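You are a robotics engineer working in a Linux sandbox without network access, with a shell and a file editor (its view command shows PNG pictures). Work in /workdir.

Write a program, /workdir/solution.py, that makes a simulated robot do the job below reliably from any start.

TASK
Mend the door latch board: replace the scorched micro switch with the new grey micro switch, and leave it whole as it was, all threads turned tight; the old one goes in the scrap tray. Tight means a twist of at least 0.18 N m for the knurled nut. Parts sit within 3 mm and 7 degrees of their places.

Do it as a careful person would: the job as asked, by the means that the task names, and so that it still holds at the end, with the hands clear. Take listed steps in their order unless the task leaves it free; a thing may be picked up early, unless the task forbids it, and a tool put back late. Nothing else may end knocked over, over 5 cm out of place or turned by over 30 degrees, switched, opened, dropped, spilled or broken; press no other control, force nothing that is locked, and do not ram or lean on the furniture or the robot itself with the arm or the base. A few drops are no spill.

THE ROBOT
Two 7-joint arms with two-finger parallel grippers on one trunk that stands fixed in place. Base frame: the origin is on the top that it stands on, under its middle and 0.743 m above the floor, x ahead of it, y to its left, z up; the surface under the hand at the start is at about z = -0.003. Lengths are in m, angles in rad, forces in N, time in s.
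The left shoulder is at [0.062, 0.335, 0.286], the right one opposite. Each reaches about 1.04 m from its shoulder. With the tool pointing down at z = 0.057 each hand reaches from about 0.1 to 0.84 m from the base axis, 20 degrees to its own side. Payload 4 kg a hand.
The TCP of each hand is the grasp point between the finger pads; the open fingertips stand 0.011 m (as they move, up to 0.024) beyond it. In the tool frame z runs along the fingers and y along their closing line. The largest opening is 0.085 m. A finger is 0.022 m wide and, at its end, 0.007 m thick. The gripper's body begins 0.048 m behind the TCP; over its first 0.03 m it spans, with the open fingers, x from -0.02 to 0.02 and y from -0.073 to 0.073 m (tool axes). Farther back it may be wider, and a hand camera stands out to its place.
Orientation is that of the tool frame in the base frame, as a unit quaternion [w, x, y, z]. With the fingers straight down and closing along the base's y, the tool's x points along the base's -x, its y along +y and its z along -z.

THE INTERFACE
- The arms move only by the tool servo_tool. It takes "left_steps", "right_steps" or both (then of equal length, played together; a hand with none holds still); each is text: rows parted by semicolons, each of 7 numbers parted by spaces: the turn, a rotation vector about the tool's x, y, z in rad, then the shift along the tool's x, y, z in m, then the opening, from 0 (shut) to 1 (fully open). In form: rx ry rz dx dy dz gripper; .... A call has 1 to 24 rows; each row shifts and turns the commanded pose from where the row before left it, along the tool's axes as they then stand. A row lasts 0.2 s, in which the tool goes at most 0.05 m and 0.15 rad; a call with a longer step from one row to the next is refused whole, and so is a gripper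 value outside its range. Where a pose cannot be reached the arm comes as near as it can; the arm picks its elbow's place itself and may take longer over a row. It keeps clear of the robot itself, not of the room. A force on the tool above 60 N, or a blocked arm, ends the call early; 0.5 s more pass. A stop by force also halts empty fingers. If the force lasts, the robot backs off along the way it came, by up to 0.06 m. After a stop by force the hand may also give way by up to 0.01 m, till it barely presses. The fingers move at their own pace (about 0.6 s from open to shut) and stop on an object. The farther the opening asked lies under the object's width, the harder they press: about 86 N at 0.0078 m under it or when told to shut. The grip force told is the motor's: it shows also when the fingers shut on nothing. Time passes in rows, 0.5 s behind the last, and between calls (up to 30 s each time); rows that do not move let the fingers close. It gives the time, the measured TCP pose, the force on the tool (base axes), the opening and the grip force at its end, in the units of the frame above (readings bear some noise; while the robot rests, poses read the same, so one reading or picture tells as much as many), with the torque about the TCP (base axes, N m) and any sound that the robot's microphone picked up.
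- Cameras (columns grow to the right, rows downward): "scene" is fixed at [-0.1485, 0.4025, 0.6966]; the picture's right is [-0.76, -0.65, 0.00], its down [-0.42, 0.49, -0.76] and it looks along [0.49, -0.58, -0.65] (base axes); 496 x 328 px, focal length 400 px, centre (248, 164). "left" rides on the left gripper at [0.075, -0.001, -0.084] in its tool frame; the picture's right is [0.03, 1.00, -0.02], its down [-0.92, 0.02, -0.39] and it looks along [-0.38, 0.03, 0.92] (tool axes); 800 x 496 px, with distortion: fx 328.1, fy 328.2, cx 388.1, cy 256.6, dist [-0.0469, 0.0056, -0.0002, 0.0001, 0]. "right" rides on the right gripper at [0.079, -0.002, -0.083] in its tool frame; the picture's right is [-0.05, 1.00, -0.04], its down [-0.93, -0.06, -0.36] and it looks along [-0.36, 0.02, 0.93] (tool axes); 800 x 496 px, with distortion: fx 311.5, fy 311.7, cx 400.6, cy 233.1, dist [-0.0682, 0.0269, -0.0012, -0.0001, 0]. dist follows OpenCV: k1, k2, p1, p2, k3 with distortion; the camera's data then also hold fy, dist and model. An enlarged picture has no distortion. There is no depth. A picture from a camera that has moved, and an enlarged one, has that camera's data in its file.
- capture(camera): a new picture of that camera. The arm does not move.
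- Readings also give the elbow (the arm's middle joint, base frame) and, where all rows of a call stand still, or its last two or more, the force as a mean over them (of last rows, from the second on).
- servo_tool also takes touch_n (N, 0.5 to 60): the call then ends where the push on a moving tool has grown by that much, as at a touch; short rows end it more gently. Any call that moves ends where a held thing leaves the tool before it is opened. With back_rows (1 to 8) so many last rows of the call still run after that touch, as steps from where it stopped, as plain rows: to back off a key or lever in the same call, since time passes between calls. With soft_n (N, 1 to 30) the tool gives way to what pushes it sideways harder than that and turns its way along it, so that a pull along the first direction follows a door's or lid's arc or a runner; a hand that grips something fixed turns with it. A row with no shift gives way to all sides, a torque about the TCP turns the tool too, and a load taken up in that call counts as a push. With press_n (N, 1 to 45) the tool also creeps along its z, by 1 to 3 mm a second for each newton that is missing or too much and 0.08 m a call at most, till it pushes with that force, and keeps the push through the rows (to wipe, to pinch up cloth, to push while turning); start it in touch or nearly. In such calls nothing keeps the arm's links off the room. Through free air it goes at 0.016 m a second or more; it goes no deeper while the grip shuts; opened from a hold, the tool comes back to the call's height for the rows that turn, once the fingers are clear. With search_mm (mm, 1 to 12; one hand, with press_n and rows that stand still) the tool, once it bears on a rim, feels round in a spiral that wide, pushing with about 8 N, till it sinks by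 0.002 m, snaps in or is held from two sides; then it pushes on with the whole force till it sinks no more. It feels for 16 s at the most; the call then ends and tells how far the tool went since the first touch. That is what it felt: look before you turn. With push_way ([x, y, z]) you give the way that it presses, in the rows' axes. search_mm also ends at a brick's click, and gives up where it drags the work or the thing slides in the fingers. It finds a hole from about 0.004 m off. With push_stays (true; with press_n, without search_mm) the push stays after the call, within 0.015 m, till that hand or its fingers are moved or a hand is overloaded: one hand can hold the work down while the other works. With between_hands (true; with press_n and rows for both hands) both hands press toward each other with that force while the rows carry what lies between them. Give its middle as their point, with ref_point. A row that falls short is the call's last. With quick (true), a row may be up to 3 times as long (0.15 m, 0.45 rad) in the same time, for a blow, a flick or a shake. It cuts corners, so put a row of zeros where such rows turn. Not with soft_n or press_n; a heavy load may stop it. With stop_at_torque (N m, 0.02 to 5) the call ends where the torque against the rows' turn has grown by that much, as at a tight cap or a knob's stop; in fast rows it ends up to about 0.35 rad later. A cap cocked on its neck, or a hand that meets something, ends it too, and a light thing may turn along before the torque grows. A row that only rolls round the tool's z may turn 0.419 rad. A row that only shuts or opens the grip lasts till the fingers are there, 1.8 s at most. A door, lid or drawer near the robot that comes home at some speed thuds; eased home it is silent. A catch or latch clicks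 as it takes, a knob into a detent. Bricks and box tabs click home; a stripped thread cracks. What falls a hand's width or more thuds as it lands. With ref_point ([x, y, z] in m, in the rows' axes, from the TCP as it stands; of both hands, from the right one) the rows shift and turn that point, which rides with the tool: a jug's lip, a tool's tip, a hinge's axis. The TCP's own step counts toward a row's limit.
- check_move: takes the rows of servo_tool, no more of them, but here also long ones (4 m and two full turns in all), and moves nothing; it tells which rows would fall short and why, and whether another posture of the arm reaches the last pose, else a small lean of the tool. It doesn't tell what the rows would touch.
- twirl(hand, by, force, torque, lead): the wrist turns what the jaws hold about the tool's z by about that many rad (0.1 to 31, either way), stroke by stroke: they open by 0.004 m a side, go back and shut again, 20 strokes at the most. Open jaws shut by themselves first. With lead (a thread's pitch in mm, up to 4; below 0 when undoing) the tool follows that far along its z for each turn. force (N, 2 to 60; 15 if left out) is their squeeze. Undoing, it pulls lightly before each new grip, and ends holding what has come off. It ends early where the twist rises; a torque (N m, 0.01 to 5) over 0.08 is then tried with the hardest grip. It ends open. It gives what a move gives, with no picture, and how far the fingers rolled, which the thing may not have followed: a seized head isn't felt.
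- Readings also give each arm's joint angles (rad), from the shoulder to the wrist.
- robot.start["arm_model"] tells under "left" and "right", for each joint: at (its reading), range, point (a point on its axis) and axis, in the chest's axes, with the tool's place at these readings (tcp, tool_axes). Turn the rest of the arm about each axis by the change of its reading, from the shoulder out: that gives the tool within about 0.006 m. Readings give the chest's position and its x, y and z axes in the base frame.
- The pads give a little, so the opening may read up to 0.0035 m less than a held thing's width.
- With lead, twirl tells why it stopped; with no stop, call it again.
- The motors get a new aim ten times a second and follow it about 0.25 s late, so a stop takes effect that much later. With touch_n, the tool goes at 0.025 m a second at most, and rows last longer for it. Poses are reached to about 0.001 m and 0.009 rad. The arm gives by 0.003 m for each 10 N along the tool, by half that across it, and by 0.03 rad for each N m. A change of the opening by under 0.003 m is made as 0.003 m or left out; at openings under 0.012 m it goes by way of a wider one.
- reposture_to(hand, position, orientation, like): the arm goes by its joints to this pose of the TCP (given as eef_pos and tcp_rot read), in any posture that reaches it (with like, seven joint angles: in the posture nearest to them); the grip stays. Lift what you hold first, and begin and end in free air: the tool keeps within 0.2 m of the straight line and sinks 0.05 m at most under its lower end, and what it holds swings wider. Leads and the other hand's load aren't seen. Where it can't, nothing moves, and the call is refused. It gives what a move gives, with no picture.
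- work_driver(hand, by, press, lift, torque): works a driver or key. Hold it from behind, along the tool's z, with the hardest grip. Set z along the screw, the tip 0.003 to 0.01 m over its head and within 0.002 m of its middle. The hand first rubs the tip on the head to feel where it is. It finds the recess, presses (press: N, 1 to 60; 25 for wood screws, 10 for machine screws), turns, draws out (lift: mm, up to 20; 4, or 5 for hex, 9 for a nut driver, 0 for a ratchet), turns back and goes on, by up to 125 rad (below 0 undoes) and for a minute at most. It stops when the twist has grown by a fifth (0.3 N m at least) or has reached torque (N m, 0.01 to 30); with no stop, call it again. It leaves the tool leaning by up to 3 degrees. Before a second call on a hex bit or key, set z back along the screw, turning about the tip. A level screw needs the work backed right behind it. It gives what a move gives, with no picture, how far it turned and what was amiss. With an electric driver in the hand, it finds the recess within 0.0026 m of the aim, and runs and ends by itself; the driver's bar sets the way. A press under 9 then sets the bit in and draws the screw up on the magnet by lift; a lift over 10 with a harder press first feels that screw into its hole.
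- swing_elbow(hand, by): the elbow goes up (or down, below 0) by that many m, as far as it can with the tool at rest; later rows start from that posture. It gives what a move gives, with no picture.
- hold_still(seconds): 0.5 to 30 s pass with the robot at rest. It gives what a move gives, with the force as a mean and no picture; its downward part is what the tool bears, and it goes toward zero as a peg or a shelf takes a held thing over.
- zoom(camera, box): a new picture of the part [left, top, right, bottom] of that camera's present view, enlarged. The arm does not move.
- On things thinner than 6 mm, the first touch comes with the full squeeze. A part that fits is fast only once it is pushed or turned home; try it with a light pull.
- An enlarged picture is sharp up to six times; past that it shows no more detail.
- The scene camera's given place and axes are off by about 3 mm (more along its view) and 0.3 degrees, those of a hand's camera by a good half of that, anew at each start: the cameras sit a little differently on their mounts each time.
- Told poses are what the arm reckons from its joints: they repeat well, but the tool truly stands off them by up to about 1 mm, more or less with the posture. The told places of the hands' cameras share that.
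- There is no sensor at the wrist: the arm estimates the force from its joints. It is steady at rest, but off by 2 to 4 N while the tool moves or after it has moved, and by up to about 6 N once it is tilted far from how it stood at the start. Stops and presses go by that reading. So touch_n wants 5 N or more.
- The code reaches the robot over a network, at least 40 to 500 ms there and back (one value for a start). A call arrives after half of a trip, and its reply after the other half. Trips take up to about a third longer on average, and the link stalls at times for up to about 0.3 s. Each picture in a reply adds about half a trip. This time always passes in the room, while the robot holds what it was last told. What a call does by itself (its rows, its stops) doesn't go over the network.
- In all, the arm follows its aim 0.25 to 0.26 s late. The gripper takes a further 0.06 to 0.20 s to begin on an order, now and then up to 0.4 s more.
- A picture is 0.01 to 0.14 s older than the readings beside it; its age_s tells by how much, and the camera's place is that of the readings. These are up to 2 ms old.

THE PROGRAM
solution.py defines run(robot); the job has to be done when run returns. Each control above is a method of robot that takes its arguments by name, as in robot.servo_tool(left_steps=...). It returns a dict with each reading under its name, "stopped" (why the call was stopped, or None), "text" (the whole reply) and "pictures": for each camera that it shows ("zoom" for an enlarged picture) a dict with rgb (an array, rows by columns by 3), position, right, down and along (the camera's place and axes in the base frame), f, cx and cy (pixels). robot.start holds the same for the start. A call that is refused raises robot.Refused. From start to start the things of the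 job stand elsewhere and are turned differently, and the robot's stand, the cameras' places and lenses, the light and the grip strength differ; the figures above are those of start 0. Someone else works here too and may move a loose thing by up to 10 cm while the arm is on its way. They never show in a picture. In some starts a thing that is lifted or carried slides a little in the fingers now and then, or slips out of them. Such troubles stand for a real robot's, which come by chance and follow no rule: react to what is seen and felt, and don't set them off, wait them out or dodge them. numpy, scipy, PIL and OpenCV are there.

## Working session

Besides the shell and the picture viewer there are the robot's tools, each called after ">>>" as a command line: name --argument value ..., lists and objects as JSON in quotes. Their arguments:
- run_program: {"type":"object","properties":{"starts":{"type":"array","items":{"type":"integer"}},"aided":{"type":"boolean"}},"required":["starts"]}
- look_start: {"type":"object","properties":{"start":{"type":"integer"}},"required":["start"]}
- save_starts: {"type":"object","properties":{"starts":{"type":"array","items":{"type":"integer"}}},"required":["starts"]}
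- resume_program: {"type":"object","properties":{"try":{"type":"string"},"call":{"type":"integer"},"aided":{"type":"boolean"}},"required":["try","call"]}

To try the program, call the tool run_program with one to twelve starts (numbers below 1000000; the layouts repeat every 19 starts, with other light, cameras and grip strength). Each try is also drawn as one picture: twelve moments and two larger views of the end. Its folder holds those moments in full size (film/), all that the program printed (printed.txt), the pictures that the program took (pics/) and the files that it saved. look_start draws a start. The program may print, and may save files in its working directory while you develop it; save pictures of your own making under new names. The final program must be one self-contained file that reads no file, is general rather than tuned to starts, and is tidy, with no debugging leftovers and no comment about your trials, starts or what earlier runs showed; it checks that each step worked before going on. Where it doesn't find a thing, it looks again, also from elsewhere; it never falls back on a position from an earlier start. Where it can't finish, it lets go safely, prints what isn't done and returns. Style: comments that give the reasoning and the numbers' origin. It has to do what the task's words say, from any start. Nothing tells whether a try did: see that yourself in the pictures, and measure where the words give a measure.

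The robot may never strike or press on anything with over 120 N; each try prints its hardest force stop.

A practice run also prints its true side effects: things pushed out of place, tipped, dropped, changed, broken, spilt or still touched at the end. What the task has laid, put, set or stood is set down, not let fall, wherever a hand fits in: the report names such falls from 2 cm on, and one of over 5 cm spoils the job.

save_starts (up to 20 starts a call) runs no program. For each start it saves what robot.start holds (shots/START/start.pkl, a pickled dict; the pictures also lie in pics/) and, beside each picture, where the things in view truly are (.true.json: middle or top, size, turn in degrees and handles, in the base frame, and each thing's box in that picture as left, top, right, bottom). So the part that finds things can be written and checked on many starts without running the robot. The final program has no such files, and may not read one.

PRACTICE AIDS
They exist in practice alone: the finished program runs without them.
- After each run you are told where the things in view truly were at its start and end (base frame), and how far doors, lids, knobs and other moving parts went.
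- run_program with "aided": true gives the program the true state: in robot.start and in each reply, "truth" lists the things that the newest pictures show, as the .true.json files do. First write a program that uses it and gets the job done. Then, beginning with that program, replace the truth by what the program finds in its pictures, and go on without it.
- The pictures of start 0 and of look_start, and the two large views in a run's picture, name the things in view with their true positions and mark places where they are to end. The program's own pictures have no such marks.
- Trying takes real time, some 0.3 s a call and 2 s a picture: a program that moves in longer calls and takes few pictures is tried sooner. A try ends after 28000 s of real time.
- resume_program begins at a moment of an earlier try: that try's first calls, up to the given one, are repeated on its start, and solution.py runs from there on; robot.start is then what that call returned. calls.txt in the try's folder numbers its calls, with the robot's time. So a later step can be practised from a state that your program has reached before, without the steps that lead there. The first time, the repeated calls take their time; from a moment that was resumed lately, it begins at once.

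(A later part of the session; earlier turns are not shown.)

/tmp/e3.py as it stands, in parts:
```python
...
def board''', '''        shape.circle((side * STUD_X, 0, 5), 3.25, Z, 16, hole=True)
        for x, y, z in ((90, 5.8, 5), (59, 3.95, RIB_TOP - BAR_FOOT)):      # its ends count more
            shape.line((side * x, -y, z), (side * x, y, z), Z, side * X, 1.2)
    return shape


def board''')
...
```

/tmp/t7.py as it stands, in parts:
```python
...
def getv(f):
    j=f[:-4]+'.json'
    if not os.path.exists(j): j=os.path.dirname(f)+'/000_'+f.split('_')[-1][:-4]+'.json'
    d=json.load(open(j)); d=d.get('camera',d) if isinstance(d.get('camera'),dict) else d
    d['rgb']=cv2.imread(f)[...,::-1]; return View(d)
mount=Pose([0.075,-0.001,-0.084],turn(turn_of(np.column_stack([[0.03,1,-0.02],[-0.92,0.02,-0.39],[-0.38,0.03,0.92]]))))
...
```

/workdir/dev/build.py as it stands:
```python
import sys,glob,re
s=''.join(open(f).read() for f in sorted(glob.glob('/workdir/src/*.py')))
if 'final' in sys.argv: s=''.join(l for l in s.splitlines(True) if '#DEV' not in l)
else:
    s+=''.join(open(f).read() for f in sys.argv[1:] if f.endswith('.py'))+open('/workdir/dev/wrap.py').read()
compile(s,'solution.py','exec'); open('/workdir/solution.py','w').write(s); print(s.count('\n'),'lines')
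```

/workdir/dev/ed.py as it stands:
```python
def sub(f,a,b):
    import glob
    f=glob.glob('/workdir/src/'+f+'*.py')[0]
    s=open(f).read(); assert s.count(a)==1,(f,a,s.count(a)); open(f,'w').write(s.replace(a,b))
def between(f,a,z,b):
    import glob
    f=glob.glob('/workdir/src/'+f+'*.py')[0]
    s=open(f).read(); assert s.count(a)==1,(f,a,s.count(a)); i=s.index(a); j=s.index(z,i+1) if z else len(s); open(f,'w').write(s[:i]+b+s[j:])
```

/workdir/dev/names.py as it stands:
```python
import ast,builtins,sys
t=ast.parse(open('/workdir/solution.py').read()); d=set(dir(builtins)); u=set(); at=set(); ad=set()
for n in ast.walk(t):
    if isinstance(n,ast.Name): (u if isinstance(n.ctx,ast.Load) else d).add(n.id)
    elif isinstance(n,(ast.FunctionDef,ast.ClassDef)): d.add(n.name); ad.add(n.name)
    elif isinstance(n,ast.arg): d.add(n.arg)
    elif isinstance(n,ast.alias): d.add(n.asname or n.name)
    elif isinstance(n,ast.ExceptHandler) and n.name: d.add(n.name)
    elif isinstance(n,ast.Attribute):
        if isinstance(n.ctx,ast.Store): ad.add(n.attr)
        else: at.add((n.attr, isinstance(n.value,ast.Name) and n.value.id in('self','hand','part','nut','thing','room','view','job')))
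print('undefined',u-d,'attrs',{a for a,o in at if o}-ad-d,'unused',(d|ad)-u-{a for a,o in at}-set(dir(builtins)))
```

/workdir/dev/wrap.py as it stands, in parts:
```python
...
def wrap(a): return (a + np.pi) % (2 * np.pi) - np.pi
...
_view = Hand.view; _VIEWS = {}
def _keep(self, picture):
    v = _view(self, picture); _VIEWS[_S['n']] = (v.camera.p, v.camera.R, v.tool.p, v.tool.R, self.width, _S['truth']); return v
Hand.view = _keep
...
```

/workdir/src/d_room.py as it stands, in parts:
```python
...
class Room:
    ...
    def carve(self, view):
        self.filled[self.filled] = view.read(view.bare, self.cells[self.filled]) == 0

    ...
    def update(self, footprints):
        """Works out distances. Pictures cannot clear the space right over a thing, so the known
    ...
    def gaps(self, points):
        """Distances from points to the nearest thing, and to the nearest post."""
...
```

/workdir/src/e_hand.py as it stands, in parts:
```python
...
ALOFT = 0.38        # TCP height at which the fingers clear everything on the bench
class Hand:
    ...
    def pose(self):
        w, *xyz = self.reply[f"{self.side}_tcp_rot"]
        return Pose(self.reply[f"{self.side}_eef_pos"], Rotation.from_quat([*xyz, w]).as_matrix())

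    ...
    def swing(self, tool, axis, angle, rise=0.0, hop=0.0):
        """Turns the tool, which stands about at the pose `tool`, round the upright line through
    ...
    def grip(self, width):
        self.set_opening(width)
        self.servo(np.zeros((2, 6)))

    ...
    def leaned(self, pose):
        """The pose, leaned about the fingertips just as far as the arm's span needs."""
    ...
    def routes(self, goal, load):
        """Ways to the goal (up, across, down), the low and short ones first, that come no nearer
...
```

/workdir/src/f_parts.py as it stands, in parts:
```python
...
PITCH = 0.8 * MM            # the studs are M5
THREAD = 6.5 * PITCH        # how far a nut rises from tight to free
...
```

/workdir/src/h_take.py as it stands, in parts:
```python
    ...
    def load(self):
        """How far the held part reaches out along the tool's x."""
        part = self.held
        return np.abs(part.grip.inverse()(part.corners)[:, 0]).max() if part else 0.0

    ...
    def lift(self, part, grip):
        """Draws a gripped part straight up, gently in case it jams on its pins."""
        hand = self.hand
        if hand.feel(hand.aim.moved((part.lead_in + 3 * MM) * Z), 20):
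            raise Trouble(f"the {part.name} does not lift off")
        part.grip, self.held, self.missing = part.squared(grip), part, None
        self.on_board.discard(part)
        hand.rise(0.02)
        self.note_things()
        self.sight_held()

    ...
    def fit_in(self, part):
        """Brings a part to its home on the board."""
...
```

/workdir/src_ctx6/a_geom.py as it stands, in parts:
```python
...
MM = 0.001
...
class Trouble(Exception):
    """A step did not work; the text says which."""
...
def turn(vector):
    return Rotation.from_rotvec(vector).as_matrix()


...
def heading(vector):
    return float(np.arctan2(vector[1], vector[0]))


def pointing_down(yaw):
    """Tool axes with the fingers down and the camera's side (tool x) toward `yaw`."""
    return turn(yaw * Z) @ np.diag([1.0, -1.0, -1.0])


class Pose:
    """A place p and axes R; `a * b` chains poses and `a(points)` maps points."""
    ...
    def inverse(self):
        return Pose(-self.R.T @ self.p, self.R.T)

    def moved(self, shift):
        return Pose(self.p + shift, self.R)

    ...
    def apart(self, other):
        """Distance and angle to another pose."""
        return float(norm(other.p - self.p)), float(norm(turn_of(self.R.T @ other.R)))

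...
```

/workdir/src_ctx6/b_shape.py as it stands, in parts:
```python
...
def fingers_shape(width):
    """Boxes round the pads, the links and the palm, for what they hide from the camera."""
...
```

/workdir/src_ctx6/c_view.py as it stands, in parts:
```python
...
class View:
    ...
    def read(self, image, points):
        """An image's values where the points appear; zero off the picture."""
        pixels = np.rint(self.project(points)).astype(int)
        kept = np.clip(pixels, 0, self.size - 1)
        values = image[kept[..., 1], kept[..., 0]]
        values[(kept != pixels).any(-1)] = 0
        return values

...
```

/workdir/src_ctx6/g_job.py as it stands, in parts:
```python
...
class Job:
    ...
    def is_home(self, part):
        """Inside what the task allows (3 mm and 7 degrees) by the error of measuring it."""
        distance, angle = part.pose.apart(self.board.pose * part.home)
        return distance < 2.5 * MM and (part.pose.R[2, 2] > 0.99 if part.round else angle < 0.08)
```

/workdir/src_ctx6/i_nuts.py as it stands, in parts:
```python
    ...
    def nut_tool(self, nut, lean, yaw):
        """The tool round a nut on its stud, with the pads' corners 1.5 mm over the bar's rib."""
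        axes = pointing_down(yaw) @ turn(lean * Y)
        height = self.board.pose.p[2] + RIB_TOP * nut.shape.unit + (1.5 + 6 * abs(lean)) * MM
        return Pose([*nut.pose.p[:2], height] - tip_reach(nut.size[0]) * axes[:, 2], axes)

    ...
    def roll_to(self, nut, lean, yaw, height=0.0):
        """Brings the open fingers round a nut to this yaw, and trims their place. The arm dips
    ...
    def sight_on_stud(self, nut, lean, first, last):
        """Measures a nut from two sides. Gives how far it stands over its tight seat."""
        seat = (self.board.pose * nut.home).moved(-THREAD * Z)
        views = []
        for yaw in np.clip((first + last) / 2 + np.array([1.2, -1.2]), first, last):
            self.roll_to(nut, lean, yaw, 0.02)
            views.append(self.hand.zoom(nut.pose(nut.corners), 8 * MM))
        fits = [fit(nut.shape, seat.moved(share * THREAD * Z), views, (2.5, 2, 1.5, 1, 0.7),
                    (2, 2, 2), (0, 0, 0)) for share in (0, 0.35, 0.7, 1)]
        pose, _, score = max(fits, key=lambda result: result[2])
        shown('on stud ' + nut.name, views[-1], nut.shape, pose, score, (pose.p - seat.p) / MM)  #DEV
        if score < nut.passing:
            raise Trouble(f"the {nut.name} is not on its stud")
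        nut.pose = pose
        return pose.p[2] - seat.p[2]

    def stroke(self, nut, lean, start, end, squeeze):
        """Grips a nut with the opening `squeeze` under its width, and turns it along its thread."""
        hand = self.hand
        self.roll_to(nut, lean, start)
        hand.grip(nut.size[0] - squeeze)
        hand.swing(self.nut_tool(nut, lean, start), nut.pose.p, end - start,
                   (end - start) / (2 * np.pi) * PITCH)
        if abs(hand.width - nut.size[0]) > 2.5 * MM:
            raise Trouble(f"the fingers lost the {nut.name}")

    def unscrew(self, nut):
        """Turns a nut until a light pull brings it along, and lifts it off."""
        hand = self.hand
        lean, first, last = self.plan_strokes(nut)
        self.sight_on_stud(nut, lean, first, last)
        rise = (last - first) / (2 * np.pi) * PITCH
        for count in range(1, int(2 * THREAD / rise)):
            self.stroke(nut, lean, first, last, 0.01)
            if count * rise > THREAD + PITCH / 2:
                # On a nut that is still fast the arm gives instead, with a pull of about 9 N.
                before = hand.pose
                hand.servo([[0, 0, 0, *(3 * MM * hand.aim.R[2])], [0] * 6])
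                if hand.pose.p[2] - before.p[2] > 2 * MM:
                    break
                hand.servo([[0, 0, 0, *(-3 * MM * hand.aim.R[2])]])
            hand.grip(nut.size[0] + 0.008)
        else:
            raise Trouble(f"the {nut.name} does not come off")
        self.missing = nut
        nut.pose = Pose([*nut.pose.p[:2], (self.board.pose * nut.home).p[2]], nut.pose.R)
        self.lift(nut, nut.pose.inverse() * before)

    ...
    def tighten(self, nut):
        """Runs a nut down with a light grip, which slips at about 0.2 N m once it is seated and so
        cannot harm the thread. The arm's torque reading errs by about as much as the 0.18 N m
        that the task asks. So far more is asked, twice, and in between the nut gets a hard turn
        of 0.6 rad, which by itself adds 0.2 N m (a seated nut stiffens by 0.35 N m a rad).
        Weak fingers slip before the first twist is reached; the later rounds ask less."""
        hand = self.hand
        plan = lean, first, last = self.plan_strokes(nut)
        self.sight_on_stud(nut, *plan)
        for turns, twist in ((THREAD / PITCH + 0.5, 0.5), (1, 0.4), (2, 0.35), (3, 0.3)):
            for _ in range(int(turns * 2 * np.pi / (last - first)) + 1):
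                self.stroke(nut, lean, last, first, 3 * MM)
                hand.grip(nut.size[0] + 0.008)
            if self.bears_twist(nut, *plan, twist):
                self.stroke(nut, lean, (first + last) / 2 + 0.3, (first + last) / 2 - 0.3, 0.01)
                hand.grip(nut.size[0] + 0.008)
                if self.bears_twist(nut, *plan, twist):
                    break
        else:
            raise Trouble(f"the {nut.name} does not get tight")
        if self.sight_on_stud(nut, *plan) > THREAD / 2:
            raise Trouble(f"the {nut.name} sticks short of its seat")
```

```bash
cd /workdir && sed -n 345,384p runs/027_start204/log.txt | cut -c1-170; grep -h "board score\|^    stroke" runs/027_start204/log.txt | cut -c1-150 | head -5
```

```text
350 t546 servo l 2 0.35  [371.2 45.3 64] F [-0.1 -0.7 0.9] Tz -0.04 w 0.0304 0.1 q3,7 [0.98 -1.08] el [0.13 0.03 0.57] 
351 t547 servo l 2 0.22  [371.6 45 64.1] F [0 -0.8 1.3] Tz -0.07 w 0.022 17.0 q3,7 [0.98 -1.08] el [0.13 0.03 0.57] 
352 t550 servo l 11 0.22  [372.1 45.4 63.2] F [-0.3 4.7 -0.8] Tz 0.05 w 0.022 17.6 q3,7 [-0.87 1.15] el [0.36 0.28 0.58] 
353 t552 servo l 2 0.35  [372.1 45.3 63.3] F [0.5 1 -0.9] Tz -0.02 w 0.0304 0.0 q3,7 [-0.86 1.14] el [0.36 0.28 0.58] 
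354 t555 servo l 11 0.35  [371.5 45 68.6] F [1.3 0.3 -0.4] Tz -0.06 w 0.0304 0.1 q3,7 [0.91 -1.14] el [0.14 0.05 0.59] 
355 t556 servo l 2 0.35  [371.6 44.7 63.5] F [0.5 1.1 -0.1] Tz 0.1 w 0.0304 0.1 q3,7 [0.9 -1.14] el [0.14 0.04 0.59] 
356 t557 servo l 2 0.22  [371.5 44.8 63.4] F [0.6 1 0] Tz 0.09 w 0.022 16.8 q3,7 [0.9 -1.14] el [0.14 0.04 0.59] 
357 t561 servo l 11 0.22  [372.1 45.5 62.8] F [-1.7 3.6 2.7] Tz 0.03 w 0.022 16.6 q3,7 [-0.9 1.12] el [0.36 0.29 0.57] 
358 t562 servo l 2 0.35  [371.5 45 63.6] F [0.5 0.3 2.1] Tz -0.01 w 0.0304 0.1 q3,7 [-0.9 1.12] el [0.36 0.29 0.57] 
359 t566 servo l 11 0.35  [371.4 44.9 67.9] F [1 -0.2 1.9] Tz -0.02 w 0.0304 0.1 q3,7 [0.92 -1.13] el [0.14 0.04 0.58] 
360 t567 servo l 2 0.35  [371.7 45.4 63.3] F [-0.3 0.5 1.2] Tz 0.01 w 0.0304 0.1 q3,7 [0.91 -1.12] el [0.14 0.04 0.58] 
361 t568 servo l 2 0.22  [371.7 45.4 63.4] F [-1 0.4 1.5] Tz -0.01 w 0.022 16.1 q3,7 [0.91 -1.12] el [0.14 0.04 0.58] 
362 t572 servo l 11 0.22  [371.8 45.4 62.9] F [-2.3 -0.1 1.6] Tz -0.15 w 0.022 16.5 q3,7 [-0.88 1.14] el [0.36 0.28 0.58] 
363 t573 servo l 2 0.35  [371.9 45.3 63] F [-1.3 0.4 1.5] Tz -0.11 w 0.0304 0.1 q3,7 [-0.88 1.14] el [0.36 0.28 0.58] 
364 t576 servo l 11 0.35  [371.6 45.1 68.4] F [0.6 -1.2 1.3] Tz -0.16 w 0.0304 0.0 q3,7 [1.03 -1.07] el [0.12 0.03 0.57] 
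365 t577 servo l 2 0.35  [371.4 45.1 63.5] F [-1.2 -0.4 2.1] Tz -0.06 w 0.0304 0.0 q3,7 [1.02 -1.06] el [0.13 0.02 0.57] 
366 t578 servo l 2 0.22  [371.6 44.9 63.6] F [-1.5 -0.1 2] Tz -0.06 w 0.022 16.1 q3,7 [1.02 -1.06] el [0.12 0.02 0.57] 
367 t582 servo l 11 0.22  [371.9 45.4 63] F [-1.7 0.8 0.7] Tz -0.08 w 0.022 16.7 q3,7 [-0.94 1.1] el [0.37 0.29 0.57] 
368 t583 servo l 2 0.35  [372 45.4 63] F [-0.3 1.4 0.4] Tz -0.06 w 0.0304 0.2 q3,7 [-0.93 1.1] el [0.37 0.29 0.57] 
369 t587 servo l 11 0.35  [371.3 45.1 68.5] F [0.4 0.3 0.8] Tz -0.14 w 0.0304 0.1 q3,7 [0.86 -1.18] el [0.14 0.05 0.59] 
370 t588 servo l 2 0.35  [371.8 45.1 63.6] F [0.2 0.7 2.7] Tz -0.01 w 0.0304 0.1 q3,7 [0.85 -1.18] el [0.15 0.05 0.59] 
371 t589 servo l 2 0.22  [371.8 45.1 63.6] F [1 0.4 2.4] Tz -0.02 w 0.022 16.6 q3,7 [0.85 -1.18] el [0.15 0.05 0.59] 
372 t593 servo l 11 0.22  [371.7 45.1 63.1] F [-0.9 -1.8 0.8] Tz -0.18 w 0.022 17.0 q3,7 [-0.94 1.08] el [0.37 0.29 0.57] 
373 t594 servo l 2 0.35  [371.7 45.1 63.1] F [0.7 -1.4 1] Tz -0.14 w 0.0304 0.1 q3,7 [-0.94 1.08] el [0.37 0.29 0.57] 
374 t598 servo l 11 0.35  [371.4 45 67.9] F [0.6 -0.5 0.9] Tz -0.2 w 0.0304 0.0 q3,7 [1.02 -1.08] el [0.12 0.03 0.57] 
375 t598 servo l 2 0.35  [371.7 45.6 63.9] F [0.8 -0.9 0.7] Tz -0.14 w 0.0304 0.0 q3,7 [1.01 -1.07] el [0.13 0.03 0.57] 
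376 t600 servo l 2 0.22  [371.9 45.5 64] F [0.7 -1.1 0.4] Tz -0.17 w 0.022 16.7 q3,7 [1.01 -1.07] el [0.13 0.03 0.57] 
377 t603 servo l 11 0.22  [371.5 45.2 63.2] F [-0.8 0.3 1.2] Tz -0.14 w 0.022 16.4 q3,7 [-0.84 1.17] el [0.36 0.28 0.58] 
378 t604 servo l 2 0.35  [372 45.2 63.3] F [0.3 0.4 1.1] Tz -0.1 w 0.0304 0.0 q3,7 [-0.84 1.17] el [0.35 0.28 0.58] 
379 t608 servo l 11 0.35  [371.8 44.1 68.7] F [1 0.3 0] Tz -0.11 w 0.0304 0.0 q3,7 [0.87 -1.18] el [0.14 0.05 0.59] 
380 t609 servo l 2 0.35  [371.6 45.2 63.2] F [-0.2 0.3 0.8] Tz 0.05 w 0.0304 0.0 q3,7 [0.86 -1.17] el [0.14 0.05 0.59] 
381 t611 servo l 2 0.22  [371.8 45.1 63.4] F [0.3 0.5 0.6] Tz 0.05 w 0.022 17.1 q3,7 [0.86 -1.17] el [0.14 0.05 0.59] 
382 t614 servo l 11 0.22  [372.1 45.2 64.3] F [-1.1 0.8 2.6] Tz 0.03 w 0.0224 18.3 q3,7 [-0.9 1.12] el [0.36 0.29 0.57] 
383 t615 servo l 2 0.35  [372 45.5 63.2] F [1.1 -0.6 0.2] Tz 0.02 w 0.0308 0.1 q3,7 [-0.9 1.12] el [0.36 0.29 0.57] 
384 t619 servo l 11 0.35  [370.9 44.9 68.5] F [-0.3 0.3 0.9] Tz -0.02 w 0.0308 0.0 q3,7 [0.9 -1.16] el [0.14 0.05 0.59] 
385 t620 servo l 2 0.35  [372 45.1 64.1] F [-0.8 1 0.5] Tz 0.15 w 0.0308 0.2 q3,7 [0.89 -1.15] el [0.14 0.05 0.59] 
386 t621 servo l 2 0.22  [371.7 45.3 64.1] F [-0.8 0.8 0.7] Tz 0.11 w 0.0227 17.2 q3,7 [0.88 -1.15] el [0.14 0.05 0.59] 
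387 t625 servo l 11 0.22  [372.2 43.5 66.6] F [-0.2 -0.1 1.3] Tz -0.04 w 0.0179 0.0 q3,7 [-0.97 1.09] el [0.37 0.3 0.57] ['stopped in row 11 (left hand): the held thing l
    SETBACK Trouble('stopped in row 11 (left hand): the held thing left the tool; the commanded pose is now the measured one') attempt><lambda>>tighten>stroke>swing
388 t626 servo l 3 0.22  [371.6 43.7 66.8] F [-0.5 -0.5 0.9] Tz -0.02 w 0.0175 0.0 q3,7 [-0.97 1.09] el [0.37 0.3 0.56] 
    board score 0.69 [0.448 0.048 -0.001] 168.7 ERR [-0.4 1.9 -0.2] yaw -178.8/-179.0 tilt 0.0/0 size 0.168
    board score 0.89 [0.447 0.048 -0] 167.8 ERR [-0.8 1.7 -0] yaw -178.9/-179.0 tilt 0.0/0 size 0.168
    stroke 0 [-2.445 1.355]
    stroke 0 [-2.639 1.161]
    stroke 0 [-2.639 1.161]
```

```bash
cd /workdir && cat > /tmp/e2.py <<'E'
exec(open('/workdir/dev/ed.py').read())
between('i_nuts','    def stroke(self','    def unscrew','''    def stroke(self, nut, lean, start, end, squeeze):
        """Grips a nut with the opening `squeeze` under its width, and turns it along its thread.
        False if the pads ride up off it, as they may when it turns no further."""
        hand = self.hand
        self.roll_to(nut, lean, start)
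        hand.grip(nut.size[0] - squeeze)
        if abs(hand.width - nut.size[0]) > 2.5 * MM:
            raise Trouble(f"the fingers missed the {nut.name}")
        try:
            hand.swing(self.nut_tool(nut, lean, start), nut.pose.p, end - start,
                       (end - start) / (2 * np.pi) * PITCH)
        except Trouble as trouble:
            if "left the tool" not in str(trouble):
                raise
        return hand.width > nut.size[0] - 2.5 * MM

''')
sub('i_nuts','''            self.stroke(nut, lean, first, last, 0.01)
            if count * rise > THREAD + PITCH / 2:
''','''            if self.stroke(nut, lean, first, last, 0.01) and count * rise > THREAD + PITCH / 2:
''')
sub('i_nuts','''                self.stroke(nut, lean, last, first, 3 * MM)
                hand.grip(nut.size[0] + 0.008)
''','''                turning = self.stroke(nut, lean, last, first, 3 * MM)
                hand.grip(nut.size[0] + 0.008)
                if not turning:
                    break
''')
sub('i_nuts','''        if score < nut.passing:
            raise''','''        if score < nut.passing:
            self.missing = nut
            raise''')
sub('i_nuts','''        hand = self.hand
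        plan = lean, first, last''','''        hand = self.hand
        self.fit_in(nut)
        plan = lean, first, last''')
sub('g_job','''        """Inside what the task allows (3 mm and 7 degrees) by the error of measuring it."""
        distance, angle = part.pose.apart(self.board.pose * part.home)
''','''        """Inside what the task allows (3 mm and 7 degrees) by the error of measuring it.
        A nut may be anywhere along its thread."""
        home = self.board.pose * part.home
        sunk = np.clip(home.p[2] - part.pose.p[2], 0, THREAD if part.round else 0)
        distance, angle = part.pose.apart(home.moved(-sunk * Z))
''')
s=open('/workdir/dev/wrap.py').read().replace('def _keep(self, picture):\n    v = _view(self, picture)','def _keep(self, *a):\n    v = _view(self, *a)'); open('/workdir/dev/wrap.py','w').write(s)
E
python3 /tmp/e2.py && python3 dev/names.py; python3 dev/build.py; cat > /tmp/t10.py <<'E'
exec(open('/tmp/t7.py').read().split('for s in')[0])
class Rb: start=pickle.load(open('shots/11/start.pkl','rb'))
job=Job(Rb()); h=job.hand; R='runs/026_start201/pics/'; g=None
job.room.carve(getv(R+'008_scene.png'))
for f in sorted(glob.glob(R+'*_left.png'))[1:32]:
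    v=getv(f); v.tool=v.camera*mount.inverse(); v.fingers=fingers_shape(0.085)
    if g is None: g=v.green
    v.green=g; job.room.carve(v)
t=time.time(); job.room.update([]); print('update',time.time()-t)
v0=getv(R+'000_left.png'); 
for n in ('214','228'):
    h.aim=getv(R+n+'_left.png').camera*mount.inverse(); print(n,h.aim.p,h.gaps([h.aim]).T)
axes = pointing_down(heading([0.3, 0.1, 0] - h.shoulder)) @ turn(0.25 * Y)
for k in range(4):
    h.setbacks=k; print(k,len(list(h.routes(h.leaned(Pose([0.3,0.1,ALOFT],axes)),0))))
E
python3 /tmp/t10.py
```

```text
undefined set() attrs set() unused {'__call__', '__mul__', 'n', '_', '__getattr__'}
2035 lines
update 0.06417655944824219
214 [ 0.1921 -0.418   0.1615] [[-0.0113  0.0352]]
228 [ 0.1928 -0.4162  0.1887] [[-0.0079  0.0349]]
0 0
1 7
2 8
3 8
```

>>> run_program --starts '[201,204,206,202,209,203,101,104]' --aided true

```text
start 201: the program ran to its end; ended at 1129 s after 538 calls; force stops 0; side effects: none; picture: runs/028_start201/film.png
truly, at the start (base frame, m): cam lever middle [0.296, -0.116, 0.015], turned -85.0 degrees; cam lever middle [0.304, -0.207, 0.015], turned -85.0 degrees; red micro switch middle [0.252, -0.107, 0.014], turned -175.0 degrees; grey micro switch middle [0.341, -0.052, -0.001], turned 168.0 degrees; blue micro switch middle [0.259, -0.201, 0.014], turned -175.0 degrees; keeper bar middle [0.26, -0.153, 0.027], turned -85.0 degrees; knurled nut middle [0.254, -0.073, 0.032], turned 22.0 degrees; knurled nut middle [0.266, -0.233, 0.033], turned -15.0 degrees; scorched micro switch middle [0.256, -0.154, 0.014], turned -175.0 degrees; latch scrap top [0.295, 0.149, -0.002], turned -95.0 degrees; latch leaflet middle [0.566, -0.117, 0.135], turned -84.0 degrees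; vinegar bottle middle [0.46, 0.345, 0.13], turned -158.0 degrees; scrap tray middle [0.295, 0.149, 0.008], turned -95.0 degrees; switch carton middle [0.586, 0.26, 0.027], turned -75.0 degrees; tumbler middle [0.232, -0.394, 0.04], turned -125.0 degrees
truly, at the end (base frame, m): cam lever middle [0.296, -0.116, 0.015], turned -85.0 degrees; cam lever middle [0.304, -0.207, 0.015], turned -85.0 degrees; red micro switch middle [0.252, -0.107, 0.014], turned -175.0 degrees; grey micro switch middle [0.256, -0.154, 0.014], turned -175.0 degrees; blue micro switch middle [0.259, -0.201, 0.014], turned -175.0 degrees; keeper bar middle [0.259, -0.153, 0.027], turned -85.0 degrees; knurled nut middle [0.254, -0.073, 0.032], turned 0.0 degrees; knurled nut middle [0.266, -0.233, 0.032], turned 54.0 degrees; scorched micro switch middle [0.294, 0.148, 0.003], turned 175.0 degrees; latch scrap top [0.295, 0.149, -0.002], turned -95.0 degrees; vinegar bottle middle [0.46, 0.345, 0.13], turned -158.0 degrees; scrap tray middle [0.295, 0.149, 0.008], turned -95.0 degrees
Setback: the latch board could not be measured
The board is mended.

start 204: the program ran to its end; ended at 999 s after 578 calls; force stops 0; side effects: none; picture: runs/028_start204/film.png
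truly, at the start (base frame, m): cam lever middle [0.48, 0.01, 0.02], turned -179.0 degrees; cam lever middle [0.393, 0.008, 0.02], turned -179.0 degrees; red micro switch middle [0.491, 0.051, 0.019], turned 91.0 degrees; grey micro switch middle [0.277, 0.16, 0.004], turned 164.0 degrees; blue micro switch middle [0.402, 0.05, 0.019], turned 91.0 degrees; keeper bar middle [0.448, 0.046, 0.031], turned -179.0 degrees; knurled nut middle [0.523, 0.048, 0.036], turned -27.0 degrees; knurled nut middle [0.372, 0.045, 0.035], turned -179.0 degrees; scorched micro switch middle [0.447, 0.051, 0.019], turned 91.0 degrees; latch scrap top [0.739, -0.01, 0.003], turned 178.0 degrees; latch leaflet middle [0.442, -0.275, 0.14], turned -178.0 degrees; cleaner bottle middle [0.473, 0.209, 0.125], turned 140.0 degrees
truly, at the end (base frame, m): cam lever middle [0.48, 0.01, 0.02], turned -179.0 degrees; cam lever middle [0.393, 0.008, 0.02], turned -179.0 degrees; red micro switch middle [0.491, 0.052, 0.019], turned 91.0 degrees; grey micro switch middle [0.447, 0.051, 0.019], turned 91.0 degrees; blue micro switch middle [0.402, 0.05, 0.019], turned 91.0 degrees; keeper bar middle [0.448, 0.046, 0.031], turned -179.0 degrees; knurled nut middle [0.523, 0.048, 0.035], turned -166.0 degrees; knurled nut middle [0.372, 0.045, 0.036], turned 90.0 degrees; scorched micro switch middle [0.738, -0.011, 0.008], turned 89.0 degrees; latch scrap top [0.739, -0.01, 0.003], turned 178.0 degrees; cleaner bottle middle [0.473, 0.209, 0.125], turned 140.0 degrees
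Setback: the scrap tray was not found
The board is mended.

start 206: the program ran to its end; ended at 1026 s after 523 calls; force stops 0; side effects: none; picture: runs/028_start206/film.png
truly, at the start (base frame, m): cam lever middle [0.31, -0.167, 0.017], turned -91.0 degrees; cam lever middle [0.308, -0.257, 0.017], turned -91.0 degrees; red micro switch middle [0.268, -0.155, 0.016], turned 179.0 degrees; grey micro switch middle [0.373, -0.023, 0.001], turned -64.0 degrees; blue micro switch middle [0.266, -0.246, 0.016], turned 179.0 degrees; keeper bar middle [0.272, -0.2, 0.028], turned -91.0 degrees; knurled nut middle [0.273, -0.122, 0.034], turned -158.0 degrees; knurled nut middle [0.27, -0.277, 0.034], turned -102.0 degrees; scorched micro switch middle [0.267, -0.2, 0.016], turned 179.0 degrees; latch scrap top [0.337, 0.09, -0.001], turned -92.0 degrees; latch leaflet middle [0.531, -0.239, 0.125], turned -86.0 degrees; scrap tray middle [0.337, 0.09, 0.009], turned -92.0 degrees; switch carton middle [0.649, 0.246, 0.03], turned -108.0 degrees
truly, at the end (base frame, m): cam lever middle [0.31, -0.167, 0.017], turned -91.0 degrees; cam lever middle [0.308, -0.257, 0.017], turned -91.0 degrees; red micro switch middle [0.268, -0.155, 0.016], turned 179.0 degrees; blue micro switch middle [0.266, -0.246, 0.016], turned 179.0 degrees; keeper bar middle [0.272, -0.2, 0.028], turned -91.0 degrees; knurled nut middle [0.273, -0.122, 0.033], turned -148.0 degrees; knurled nut middle [0.27, -0.277, 0.033], turned -139.0 degrees; scorched micro switch middle [0.337, 0.09, 0.004], turned 178.0 degrees; latch scrap top [0.337, 0.09, -0.001], turned -92.0 degrees; scrap tray middle [0.337, 0.09, 0.009], turned -92.0 degrees
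The board is mended.

start 202: the program ran to its end; ended at 996 s after 530 calls; force stops 0; side effects: none; picture: runs/028_start202/film.png
truly, at the start (base frame, m): cam lever middle [0.401, 0.057, 0.021], turned -174.0 degrees; cam lever middle [0.312, 0.047, 0.021], turned -174.0 degrees; red micro switch middle [0.408, 0.1, 0.02], turned 96.0 degrees; grey micro switch middle [0.546, 0.052, 0.005], turned 175.0 degrees; blue micro switch middle [0.318, 0.09, 0.02], turned 96.0 degrees; keeper bar middle [0.364, 0.091, 0.032], turned -174.0 degrees; knurled nut middle [0.442, 0.099, 0.039], turned -152.0 degrees; knurled nut middle [0.287, 0.083, 0.037], turned -174.0 degrees; scorched micro switch middle [0.363, 0.095, 0.02], turned 96.0 degrees; latch scrap top [0.644, 0.06, 0.004], turned -168.0 degrees; latch leaflet middle [0.488, -0.172, 0.135], turned -167.0 degrees; travel mug middle [0.79, 0.323, 0.087], turned 90.0 degrees; scrap tray middle [0.644, 0.06, 0.013], turned -168.0 degrees
truly, at the end (base frame, m): cam lever middle [0.401, 0.057, 0.021], turned -174.0 degrees; cam lever middle [0.312, 0.047, 0.021], turned -174.0 degrees; red micro switch middle [0.408, 0.1, 0.02], turned 96.0 degrees; grey micro switch middle [0.363, 0.095, 0.02], turned 96.0 degrees; blue micro switch middle [0.318, 0.09, 0.02], turned 96.0 degrees; keeper bar middle [0.365, 0.09, 0.032], turned -174.0 degrees; knurled nut middle [0.442, 0.099, 0.037], turned 38.0 degrees; knurled nut middle [0.287, 0.083, 0.037], turned -78.0 degrees; scorched micro switch middle [0.645, 0.058, 0.008], turned 135.0 degrees; latch scrap top [0.646, 0.059, 0.004], turned -168.0 degrees
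The board is mended.

start 209: the program ran to its end; ended at 1197 s after 515 calls; force stops 0; side effects: none; picture: runs/028_start209/film.png
truly, at the start (base frame, m): cam lever middle [0.246, -0.081, 0.017], turned -88.0 degrees; cam lever middle [0.249, -0.169, 0.017], turned -88.0 degrees; red micro switch middle [0.204, -0.071, 0.017], turned -178.0 degrees; grey micro switch middle [0.119, -0.171, 0.002], turned -8.0 degrees; blue micro switch middle [0.207, -0.16, 0.017], turned -178.0 degrees; keeper bar middle [0.21, -0.115, 0.029], turned -88.0 degrees; knurled nut middle [0.207, -0.038, 0.033], turned -88.0 degrees; knurled nut middle [0.213, -0.191, 0.034], turned 6.0 degrees; scorched micro switch middle [0.206, -0.116, 0.017], turned -178.0 degrees; latch scrap top [0.264, 0.134, 0.001], turned -97.0 degrees; latch leaflet middle [0.505, -0.094, 0.14], turned -95.0 degrees; switch carton middle [0.514, 0.298, 0.031], turned -118.0 degrees; scrap tray middle [0.264, 0.134, 0.01], turned -97.0 degrees; kitchen cleaner spray middle [0.328, 0.364, 0.132], turned -173.0 degrees
truly, at the end (base frame, m): cam lever middle [0.246, -0.081, 0.017], turned -88.0 degrees; cam lever middle [0.249, -0.169, 0.017], turned -88.0 degrees; red micro switch middle [0.204, -0.071, 0.017], turned -178.0 degrees; grey micro switch middle [0.205, -0.115, 0.017], turned -178.0 degrees; blue micro switch middle [0.207, -0.16, 0.017], turned -178.0 degrees; keeper bar middle [0.211, -0.114, 0.029], turned -88.0 degrees; knurled nut middle [0.207, -0.038, 0.033], turned 112.0 degrees; knurled nut middle [0.213, -0.191, 0.033], turned -42.0 degrees; scorched micro switch middle [0.263, 0.134, 0.005], turned 173.0 degrees; latch scrap top [0.264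, 0.134, 0.001], turned -97.0 degrees; kitchen cleaner spray middle [0.328, 0.364, 0.132], turned -173.0 degrees; switch carton middle [0.514, 0.298, 0.031], turned -118.0 degrees; scrap tray middle [0.264, 0.134, 0.01], turned -97.0 degrees
The board is mended.

start 203: the program ran to its end; ended at 919 s after 520 calls; force stops 0; side effects: none; picture: runs/028_start203/film.png
truly, at the start (base frame, m): cam lever middle [0.287, 0.117, 0.022], turned -141.0 degrees; cam lever middle [0.214, 0.058, 0.022], turned -141.0 degrees; red micro switch middle [0.269, 0.16, 0.021], turned 129.0 degrees; grey micro switch middle [0.392, 0.138, 0.005], turned -90.0 degrees; blue micro switch middle [0.193, 0.099, 0.021], turned 129.0 degrees; keeper bar middle [0.235, 0.127, 0.034], turned -141.0 degrees; knurled nut middle [0.299, 0.179, 0.041], turned -60.0 degrees; knurled nut middle [0.171, 0.075, 0.039], turned -141.0 degrees; scorched micro switch middle [0.231, 0.13, 0.021], turned 129.0 degrees; latch scrap top [0.481, 0.232, 0.004], turned -139.0 degrees; cleaner bottle middle [0.4, 0.394, 0.125], turned 25.0 degrees; latch leaflet middle [0.408, -0.076, 0.132], turned -141.0 degrees; scrap tray middle [0.481, 0.232, 0.013], turned -139.0 degrees
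truly, at the end (base frame, m): cam lever middle [0.287, 0.117, 0.022], turned -141.0 degrees; cam lever middle [0.214, 0.058, 0.022], turned -141.0 degrees; red micro switch middle [0.269, 0.16, 0.021], turned 129.0 degrees; grey micro switch middle [0.232, 0.13, 0.021], turned 129.0 degrees; blue micro switch middle [0.194, 0.099, 0.021], turned 129.0 degrees; keeper bar middle [0.236, 0.127, 0.034], turned -141.0 degrees; knurled nut middle [0.299, 0.179, 0.039], turned 103.0 degrees; knurled nut middle [0.171, 0.075, 0.039], turned -148.0 degrees; scorched micro switch middle [0.482, 0.232, 0.009], turned 162.0 degrees; latch scrap top [0.481, 0.232, 0.004], turned -139.0 degrees; cleaner bottle middle [0.4, 0.394, 0.125], turned 25.0 degrees; latch leaflet middle [0.408, -0.076, 0.132], turned -141.0 degrees; scrap tray middle [0.481, 0.232, 0.013], turned -139.0 degrees
The board is mended.

start 101: the program ran to its end; ended at 985 s after 566 calls; force stops 0; side effects: none; picture: runs/028_start101/film.png
truly, at the start (base frame, m): cam lever middle [0.223, -0.101, 0.018], turned -94.0 degrees; cam lever middle [0.217, -0.188, 0.018], turned -94.0 degrees; red micro switch middle [0.183, -0.086, 0.017], turned 176.0 degrees; grey micro switch middle [-0.016, -0.291, 0.002], turned 75.0 degrees; blue micro switch middle [0.176, -0.175, 0.017], turned 176.0 degrees; keeper bar middle [0.184, -0.13, 0.029], turned -94.0 degrees; knurled nut middle [0.189, -0.054, 0.034], turned -94.0 degrees; knurled nut middle [0.178, -0.206, 0.034], turned -94.0 degrees; scorched micro switch middle [0.179, -0.13, 0.017], turned 176.0 degrees; vinegar bottle middle [0.553, -0.536, 0.134], turned -20.0 degrees; latch leaflet middle [0.498, -0.139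, 0.135], turned -88.0 degrees; switch carton middle [0.571, 0.307, 0.032], turned -27.0 degrees; scrap tray middle [0.274, 0.142, 0.01], turned -107.0 degrees
truly, at the end (base frame, m): cam lever middle [0.223, -0.101, 0.018], turned -94.0 degrees; cam lever middle [0.217, -0.188, 0.018], turned -94.0 degrees; red micro switch middle [0.183, -0.086, 0.017], turned 176.0 degrees; grey micro switch middle [0.179, -0.13, 0.017], turned 176.0 degrees; blue micro switch middle [0.176, -0.175, 0.017], turned 176.0 degrees; keeper bar middle [0.184, -0.13, 0.029], turned -94.0 degrees; knurled nut middle [0.189, -0.054, 0.034], turned 169.0 degrees; knurled nut middle [0.178, -0.206, 0.034], turned 83.0 degrees; scorched micro switch middle [0.276, 0.143, 0.006], turned 163.0 degrees; latch scrap top [0.274, 0.142, 0.001], turned -107.0 degrees; scrap tray middle [0.274, 0.142, 0.01], turned -107.0 degrees
The board is mended.

start 104: the program ran to its end; ended at 1168 s after 540 calls; force stops 0; side effects: none; picture: runs/028_start104/film.png
truly, at the start (base frame, m): cam lever middle [0.265, -0.175, 0.02], turned -91.0 degrees; cam lever middle [0.263, -0.264, 0.02], turned -91.0 degrees; red micro switch middle [0.223, -0.163, 0.02], turned 179.0 degrees; grey micro switch middle [0.342, -0.175, 0.004], turned -151.0 degrees; blue micro switch middle [0.221, -0.253, 0.02], turned 179.0 degrees; keeper bar middle [0.226, -0.207, 0.032], turned -91.0 degrees; knurled nut middle [0.228, -0.13, 0.037], turned -145.0 degrees; knurled nut middle [0.224, -0.285, 0.037], turned -91.0 degrees; scorched micro switch middle [0.222, -0.208, 0.02], turned 179.0 degrees; latch scrap top [0.302, 0.051, 0.003], turned -87.0 degrees; kitchen cleaner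 spray middle [0.527, -0.471, 0.135], turned -147.0 degrees; latch leaflet middle [0.531, -0.112, 0.134], turned -100.0 degrees; scrap tray middle [0.302, 0.051, 0.013], turned -87.0 degrees
truly, at the end (base frame, m): cam lever middle [0.265, -0.175, 0.02], turned -91.0 degrees; keeper bar middle [0.226, -0.207, 0.032], turned -91.0 degrees; knurled nut middle [0.228, -0.13, 0.037], turned 41.0 degrees; scorched micro switch middle [0.302, 0.051, 0.008], turned 153.0 degrees; latch scrap top [0.302, 0.051, 0.003], turned -87.0 degrees; scrap tray middle [0.302, 0.051, 0.013], turned -87.0 degrees
The board is mended.
```

```bash
cd /workdir && grep -v "servo\|go_over" runs/028_start201/log.txt | head -12 | cut -c1-200; echo; grep -v "servo\|go_over" runs/028_start204/log.txt | head -32 | cut -c1-200; ls runs/028_start201/o0[0-6]* runs/028_start204/o0* runs/028_start204/o1[0-3]*
```

```text
3 t17 repos r 1   [384.3 -193.1 1174] F [4.5 -0.5 -1.4] Tz 0.14 w 0.0852 0.1 q3,7 [0.21 0.01] el [0.06 -0.34 0.71] 
4 t25 repos l 1   [331 101.8 432.9] F [0.2 0.9 1.6] Tz 0.04 w 0.0852 0.1 q3,7 [-0.04 0.01] el [0.1 0.31 0.7] 
    board? 0.8777 True
    board score 0.53 [0.264 -0.153 -0.007] 178.7 ERR [4.3 -0.2 -0.2] yaw -85.4/-85.0 tilt 0.0/0 size 0.178
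    SETBACK Trouble('the latch board could not be measured') attempt>survey>measure_board
    board? 0.903 True
    board score 0.82 [0.26 -0.153 -0.007] 178.7 ERR [-0.3 -0.1 -0.5] yaw -85.5/-85.0 tilt 0.0/0 size 0.178
    board score 0.91 [0.259 -0.153 -0.005] 177.6 ERR [-0.6 0.2 0.6] yaw -85.4/-85.0 tilt 0.0/0 size 0.178
    glow [91.5 15.26 56.34]
    recognise scrap tray score 0.98 [0.295 0.148 -0.005] [0.98 0.98 0.59 0.59] ERR [-0 -0.9 -0.2] yaw 84.6/-95.0 tilt 0.0/0
    recognise new switch score 0.99 [0.345 -0.052 -0.004] [0.99 0.42] ERR [-0.3 0.1 1.7] yaw 167.8/168.0 tilt 0.0/0
    stroke 0 [-3.024 0.776]

3 t12 repos r 1   [385 -192.1 1175] F [0.5 3.8 -0.3] Tz -0.34 w 0.0852 0.0 q3,7 [-0.21 0] el [0.07 -0.34 0.71] 
4 t20 repos l 1   [330.5 101.4 433.3] F [0.3 -1.2 -1.1] Tz -0.22 w 0.0852 0.1 q3,7 [-0.02 0] el [0.1 0.31 0.7] 
    board? 0.7997 True
    board score 0.78 [0.447 0.048 -0.001] 168.8 ERR [-0.7 2 -0.3] yaw -178.8/-179.0 tilt 0.0/0 size 0.168
    board score 0.89 [0.447 0.048 -0] 167.6 ERR [-1.1 1.7 0.2] yaw -178.8/-179.0 tilt 0.0/0 size 0.168
    glow [80.53 17.56 35.4]
    SETBACK Lost('the scrap tray was not found') attempt>survey>find
    board? 0.7896 True
    board score 0.78 [0.447 0.048 -0] 168.6 ERR [-1 1.6 0.3] yaw -178.8/-179.0 tilt 0.0/0 size 0.168
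    board score 0.90 [0.447 0.047 -0] 168.1 ERR [-1.3 1.1 -0.2] yaw -178.8/-179.0 tilt 0.0/0 size 0.168
    glow [91.16 18.98 40.11]
    recognise scrap tray score 1.00 [0.738 -0.009 -0] [1 1 0.65 0.65] ERR [-0.8 1.1 0.8] yaw 178.1/178.0 tilt 0.0/0
    recognise new switch score 0.99 [0.281 0.161 0] [0.99 0.43 0.64 0.47] ERR [-0.4 1.5 0.9] yaw 164.2/164.0 tilt 0.0/0
    stroke 0 [-2.446 1.354]
    on stud first nut score 0.89 [0.523 0.048 0.029] [0.67 -0.29 0.45] ERR [0.1 0.4 0.3] yaw -178.8/-27.0 tilt 0.0/0
    held first nut score 0.90 [0.523 0.049 0.064] [0.44 -0.22 1.1] [-0 0 0] ERR [-0.4 1.2 1.2] yaw -102.7/45.0 tilt 0.1/0
178 t282 swing l 1  {'by': 0.2} [523.3 48.7 94.8] F [0.8 -0.7 0] Tz -0.04 w 0.0224 39.7 q3,7 [0.3 -1.7] el [0.29 0.14 0.59] 
    held first nut score 0.90 [0.579 0.1 0.029] [-0.34 -0.04 0.45] [-0 -0 -0] ERR [-0.3 0.3 0.6] yaw -148.8/-1.0 tilt 0.3/0
    bare? 13 0
    lowered [0.576 -0.231 -0.391]
    sight first nut score 0.89 [0.58 0.1 -0] [-0.64 0.05 0.04] ERR [-1.1 0.7 0] yaw -148.8/-1.0 tilt 0.0/0
    stroke 0 [-2.641 1.159]
    on stud second nut score 0.78 [0.372 0.045 0.029] [0.78 -0.27 0.3] ERR [-0.3 0.3 1.1] yaw -178.8/-179.0 tilt 0.0/0
    held second nut score 0.89 [0.372 0.045 0.064] [-0.37 0.16 0.76] [-0 0.01 -0] ERR [-0.2 0.3 0.2] yaw 66.2/-113.0 tilt 0.2/0
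262 t435 swing l 1  {'by': 0.2} [372 45.3 94.3] F [0.2 -1.2 0.6] Tz -0.12 w 0.022 39.1 q3,7 [0.39 -1.59] el [0.19 0.14 0.64] 
    held second nut score 0.89 [0.339 0.12 0.03] [-0.3 0.01 0.33] [0 -0 0] ERR [-0.7 0.2 0.1] yaw 91.2/-88.0 tilt 0.4/0
    bare? 15 0
    lowered [0.17 -0.016 -0.633]
    sight second nut score 0.89 [0.34 0.12 -0] [-0.37 0.46 0.03] ERR [-1.2 0.3 0] yaw 91.2/-88.0 tilt 0.0/0
    sight keeper bar score 0.81 [0.447 0.047 0.023] [-0.09 0.17 -0.4] ERR [-1.4 1.3 -0.6] yaw -178.9/-179.0 tilt 0.0/0
    held keeper bar score 0.83 [0.447 0.047 0.061] [0.9 -0.08 -0.22] [0 0 -0] ERR [-0.7 0.4 0.5] yaw -178.8/-179.0 tilt 0.4/0
    held keeper bar score 0.79 [0.56 -0.04 0.029] [-0.1 -0 0.4] [-0 -0.01 0] ERR [-0.5 0.6 -0.1] yaw -149.2/-149.0 tilt 0.3/1
runs/028_start201/o025_board.jpg
runs/028_start201/o048_board.jpg
runs/028_start201/o056_board.jpg
runs/028_start201/o060_recognise_scrap_tray.jpg
runs/028_start201/o064_recognise_new_switch.jpg
runs/028_start204/o025_board.jpg
runs/028_start204/o033_board.jpg
runs/028_start204/o088_board.jpg
runs/028_start204/o096_board.jpg
runs/028_start204/o100_recognise_scrap_tray.jpg
runs/028_start204/o104_recognise_new_switch.jpg
runs/028_start204/o114_on_stud_first_nut.jpg
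```

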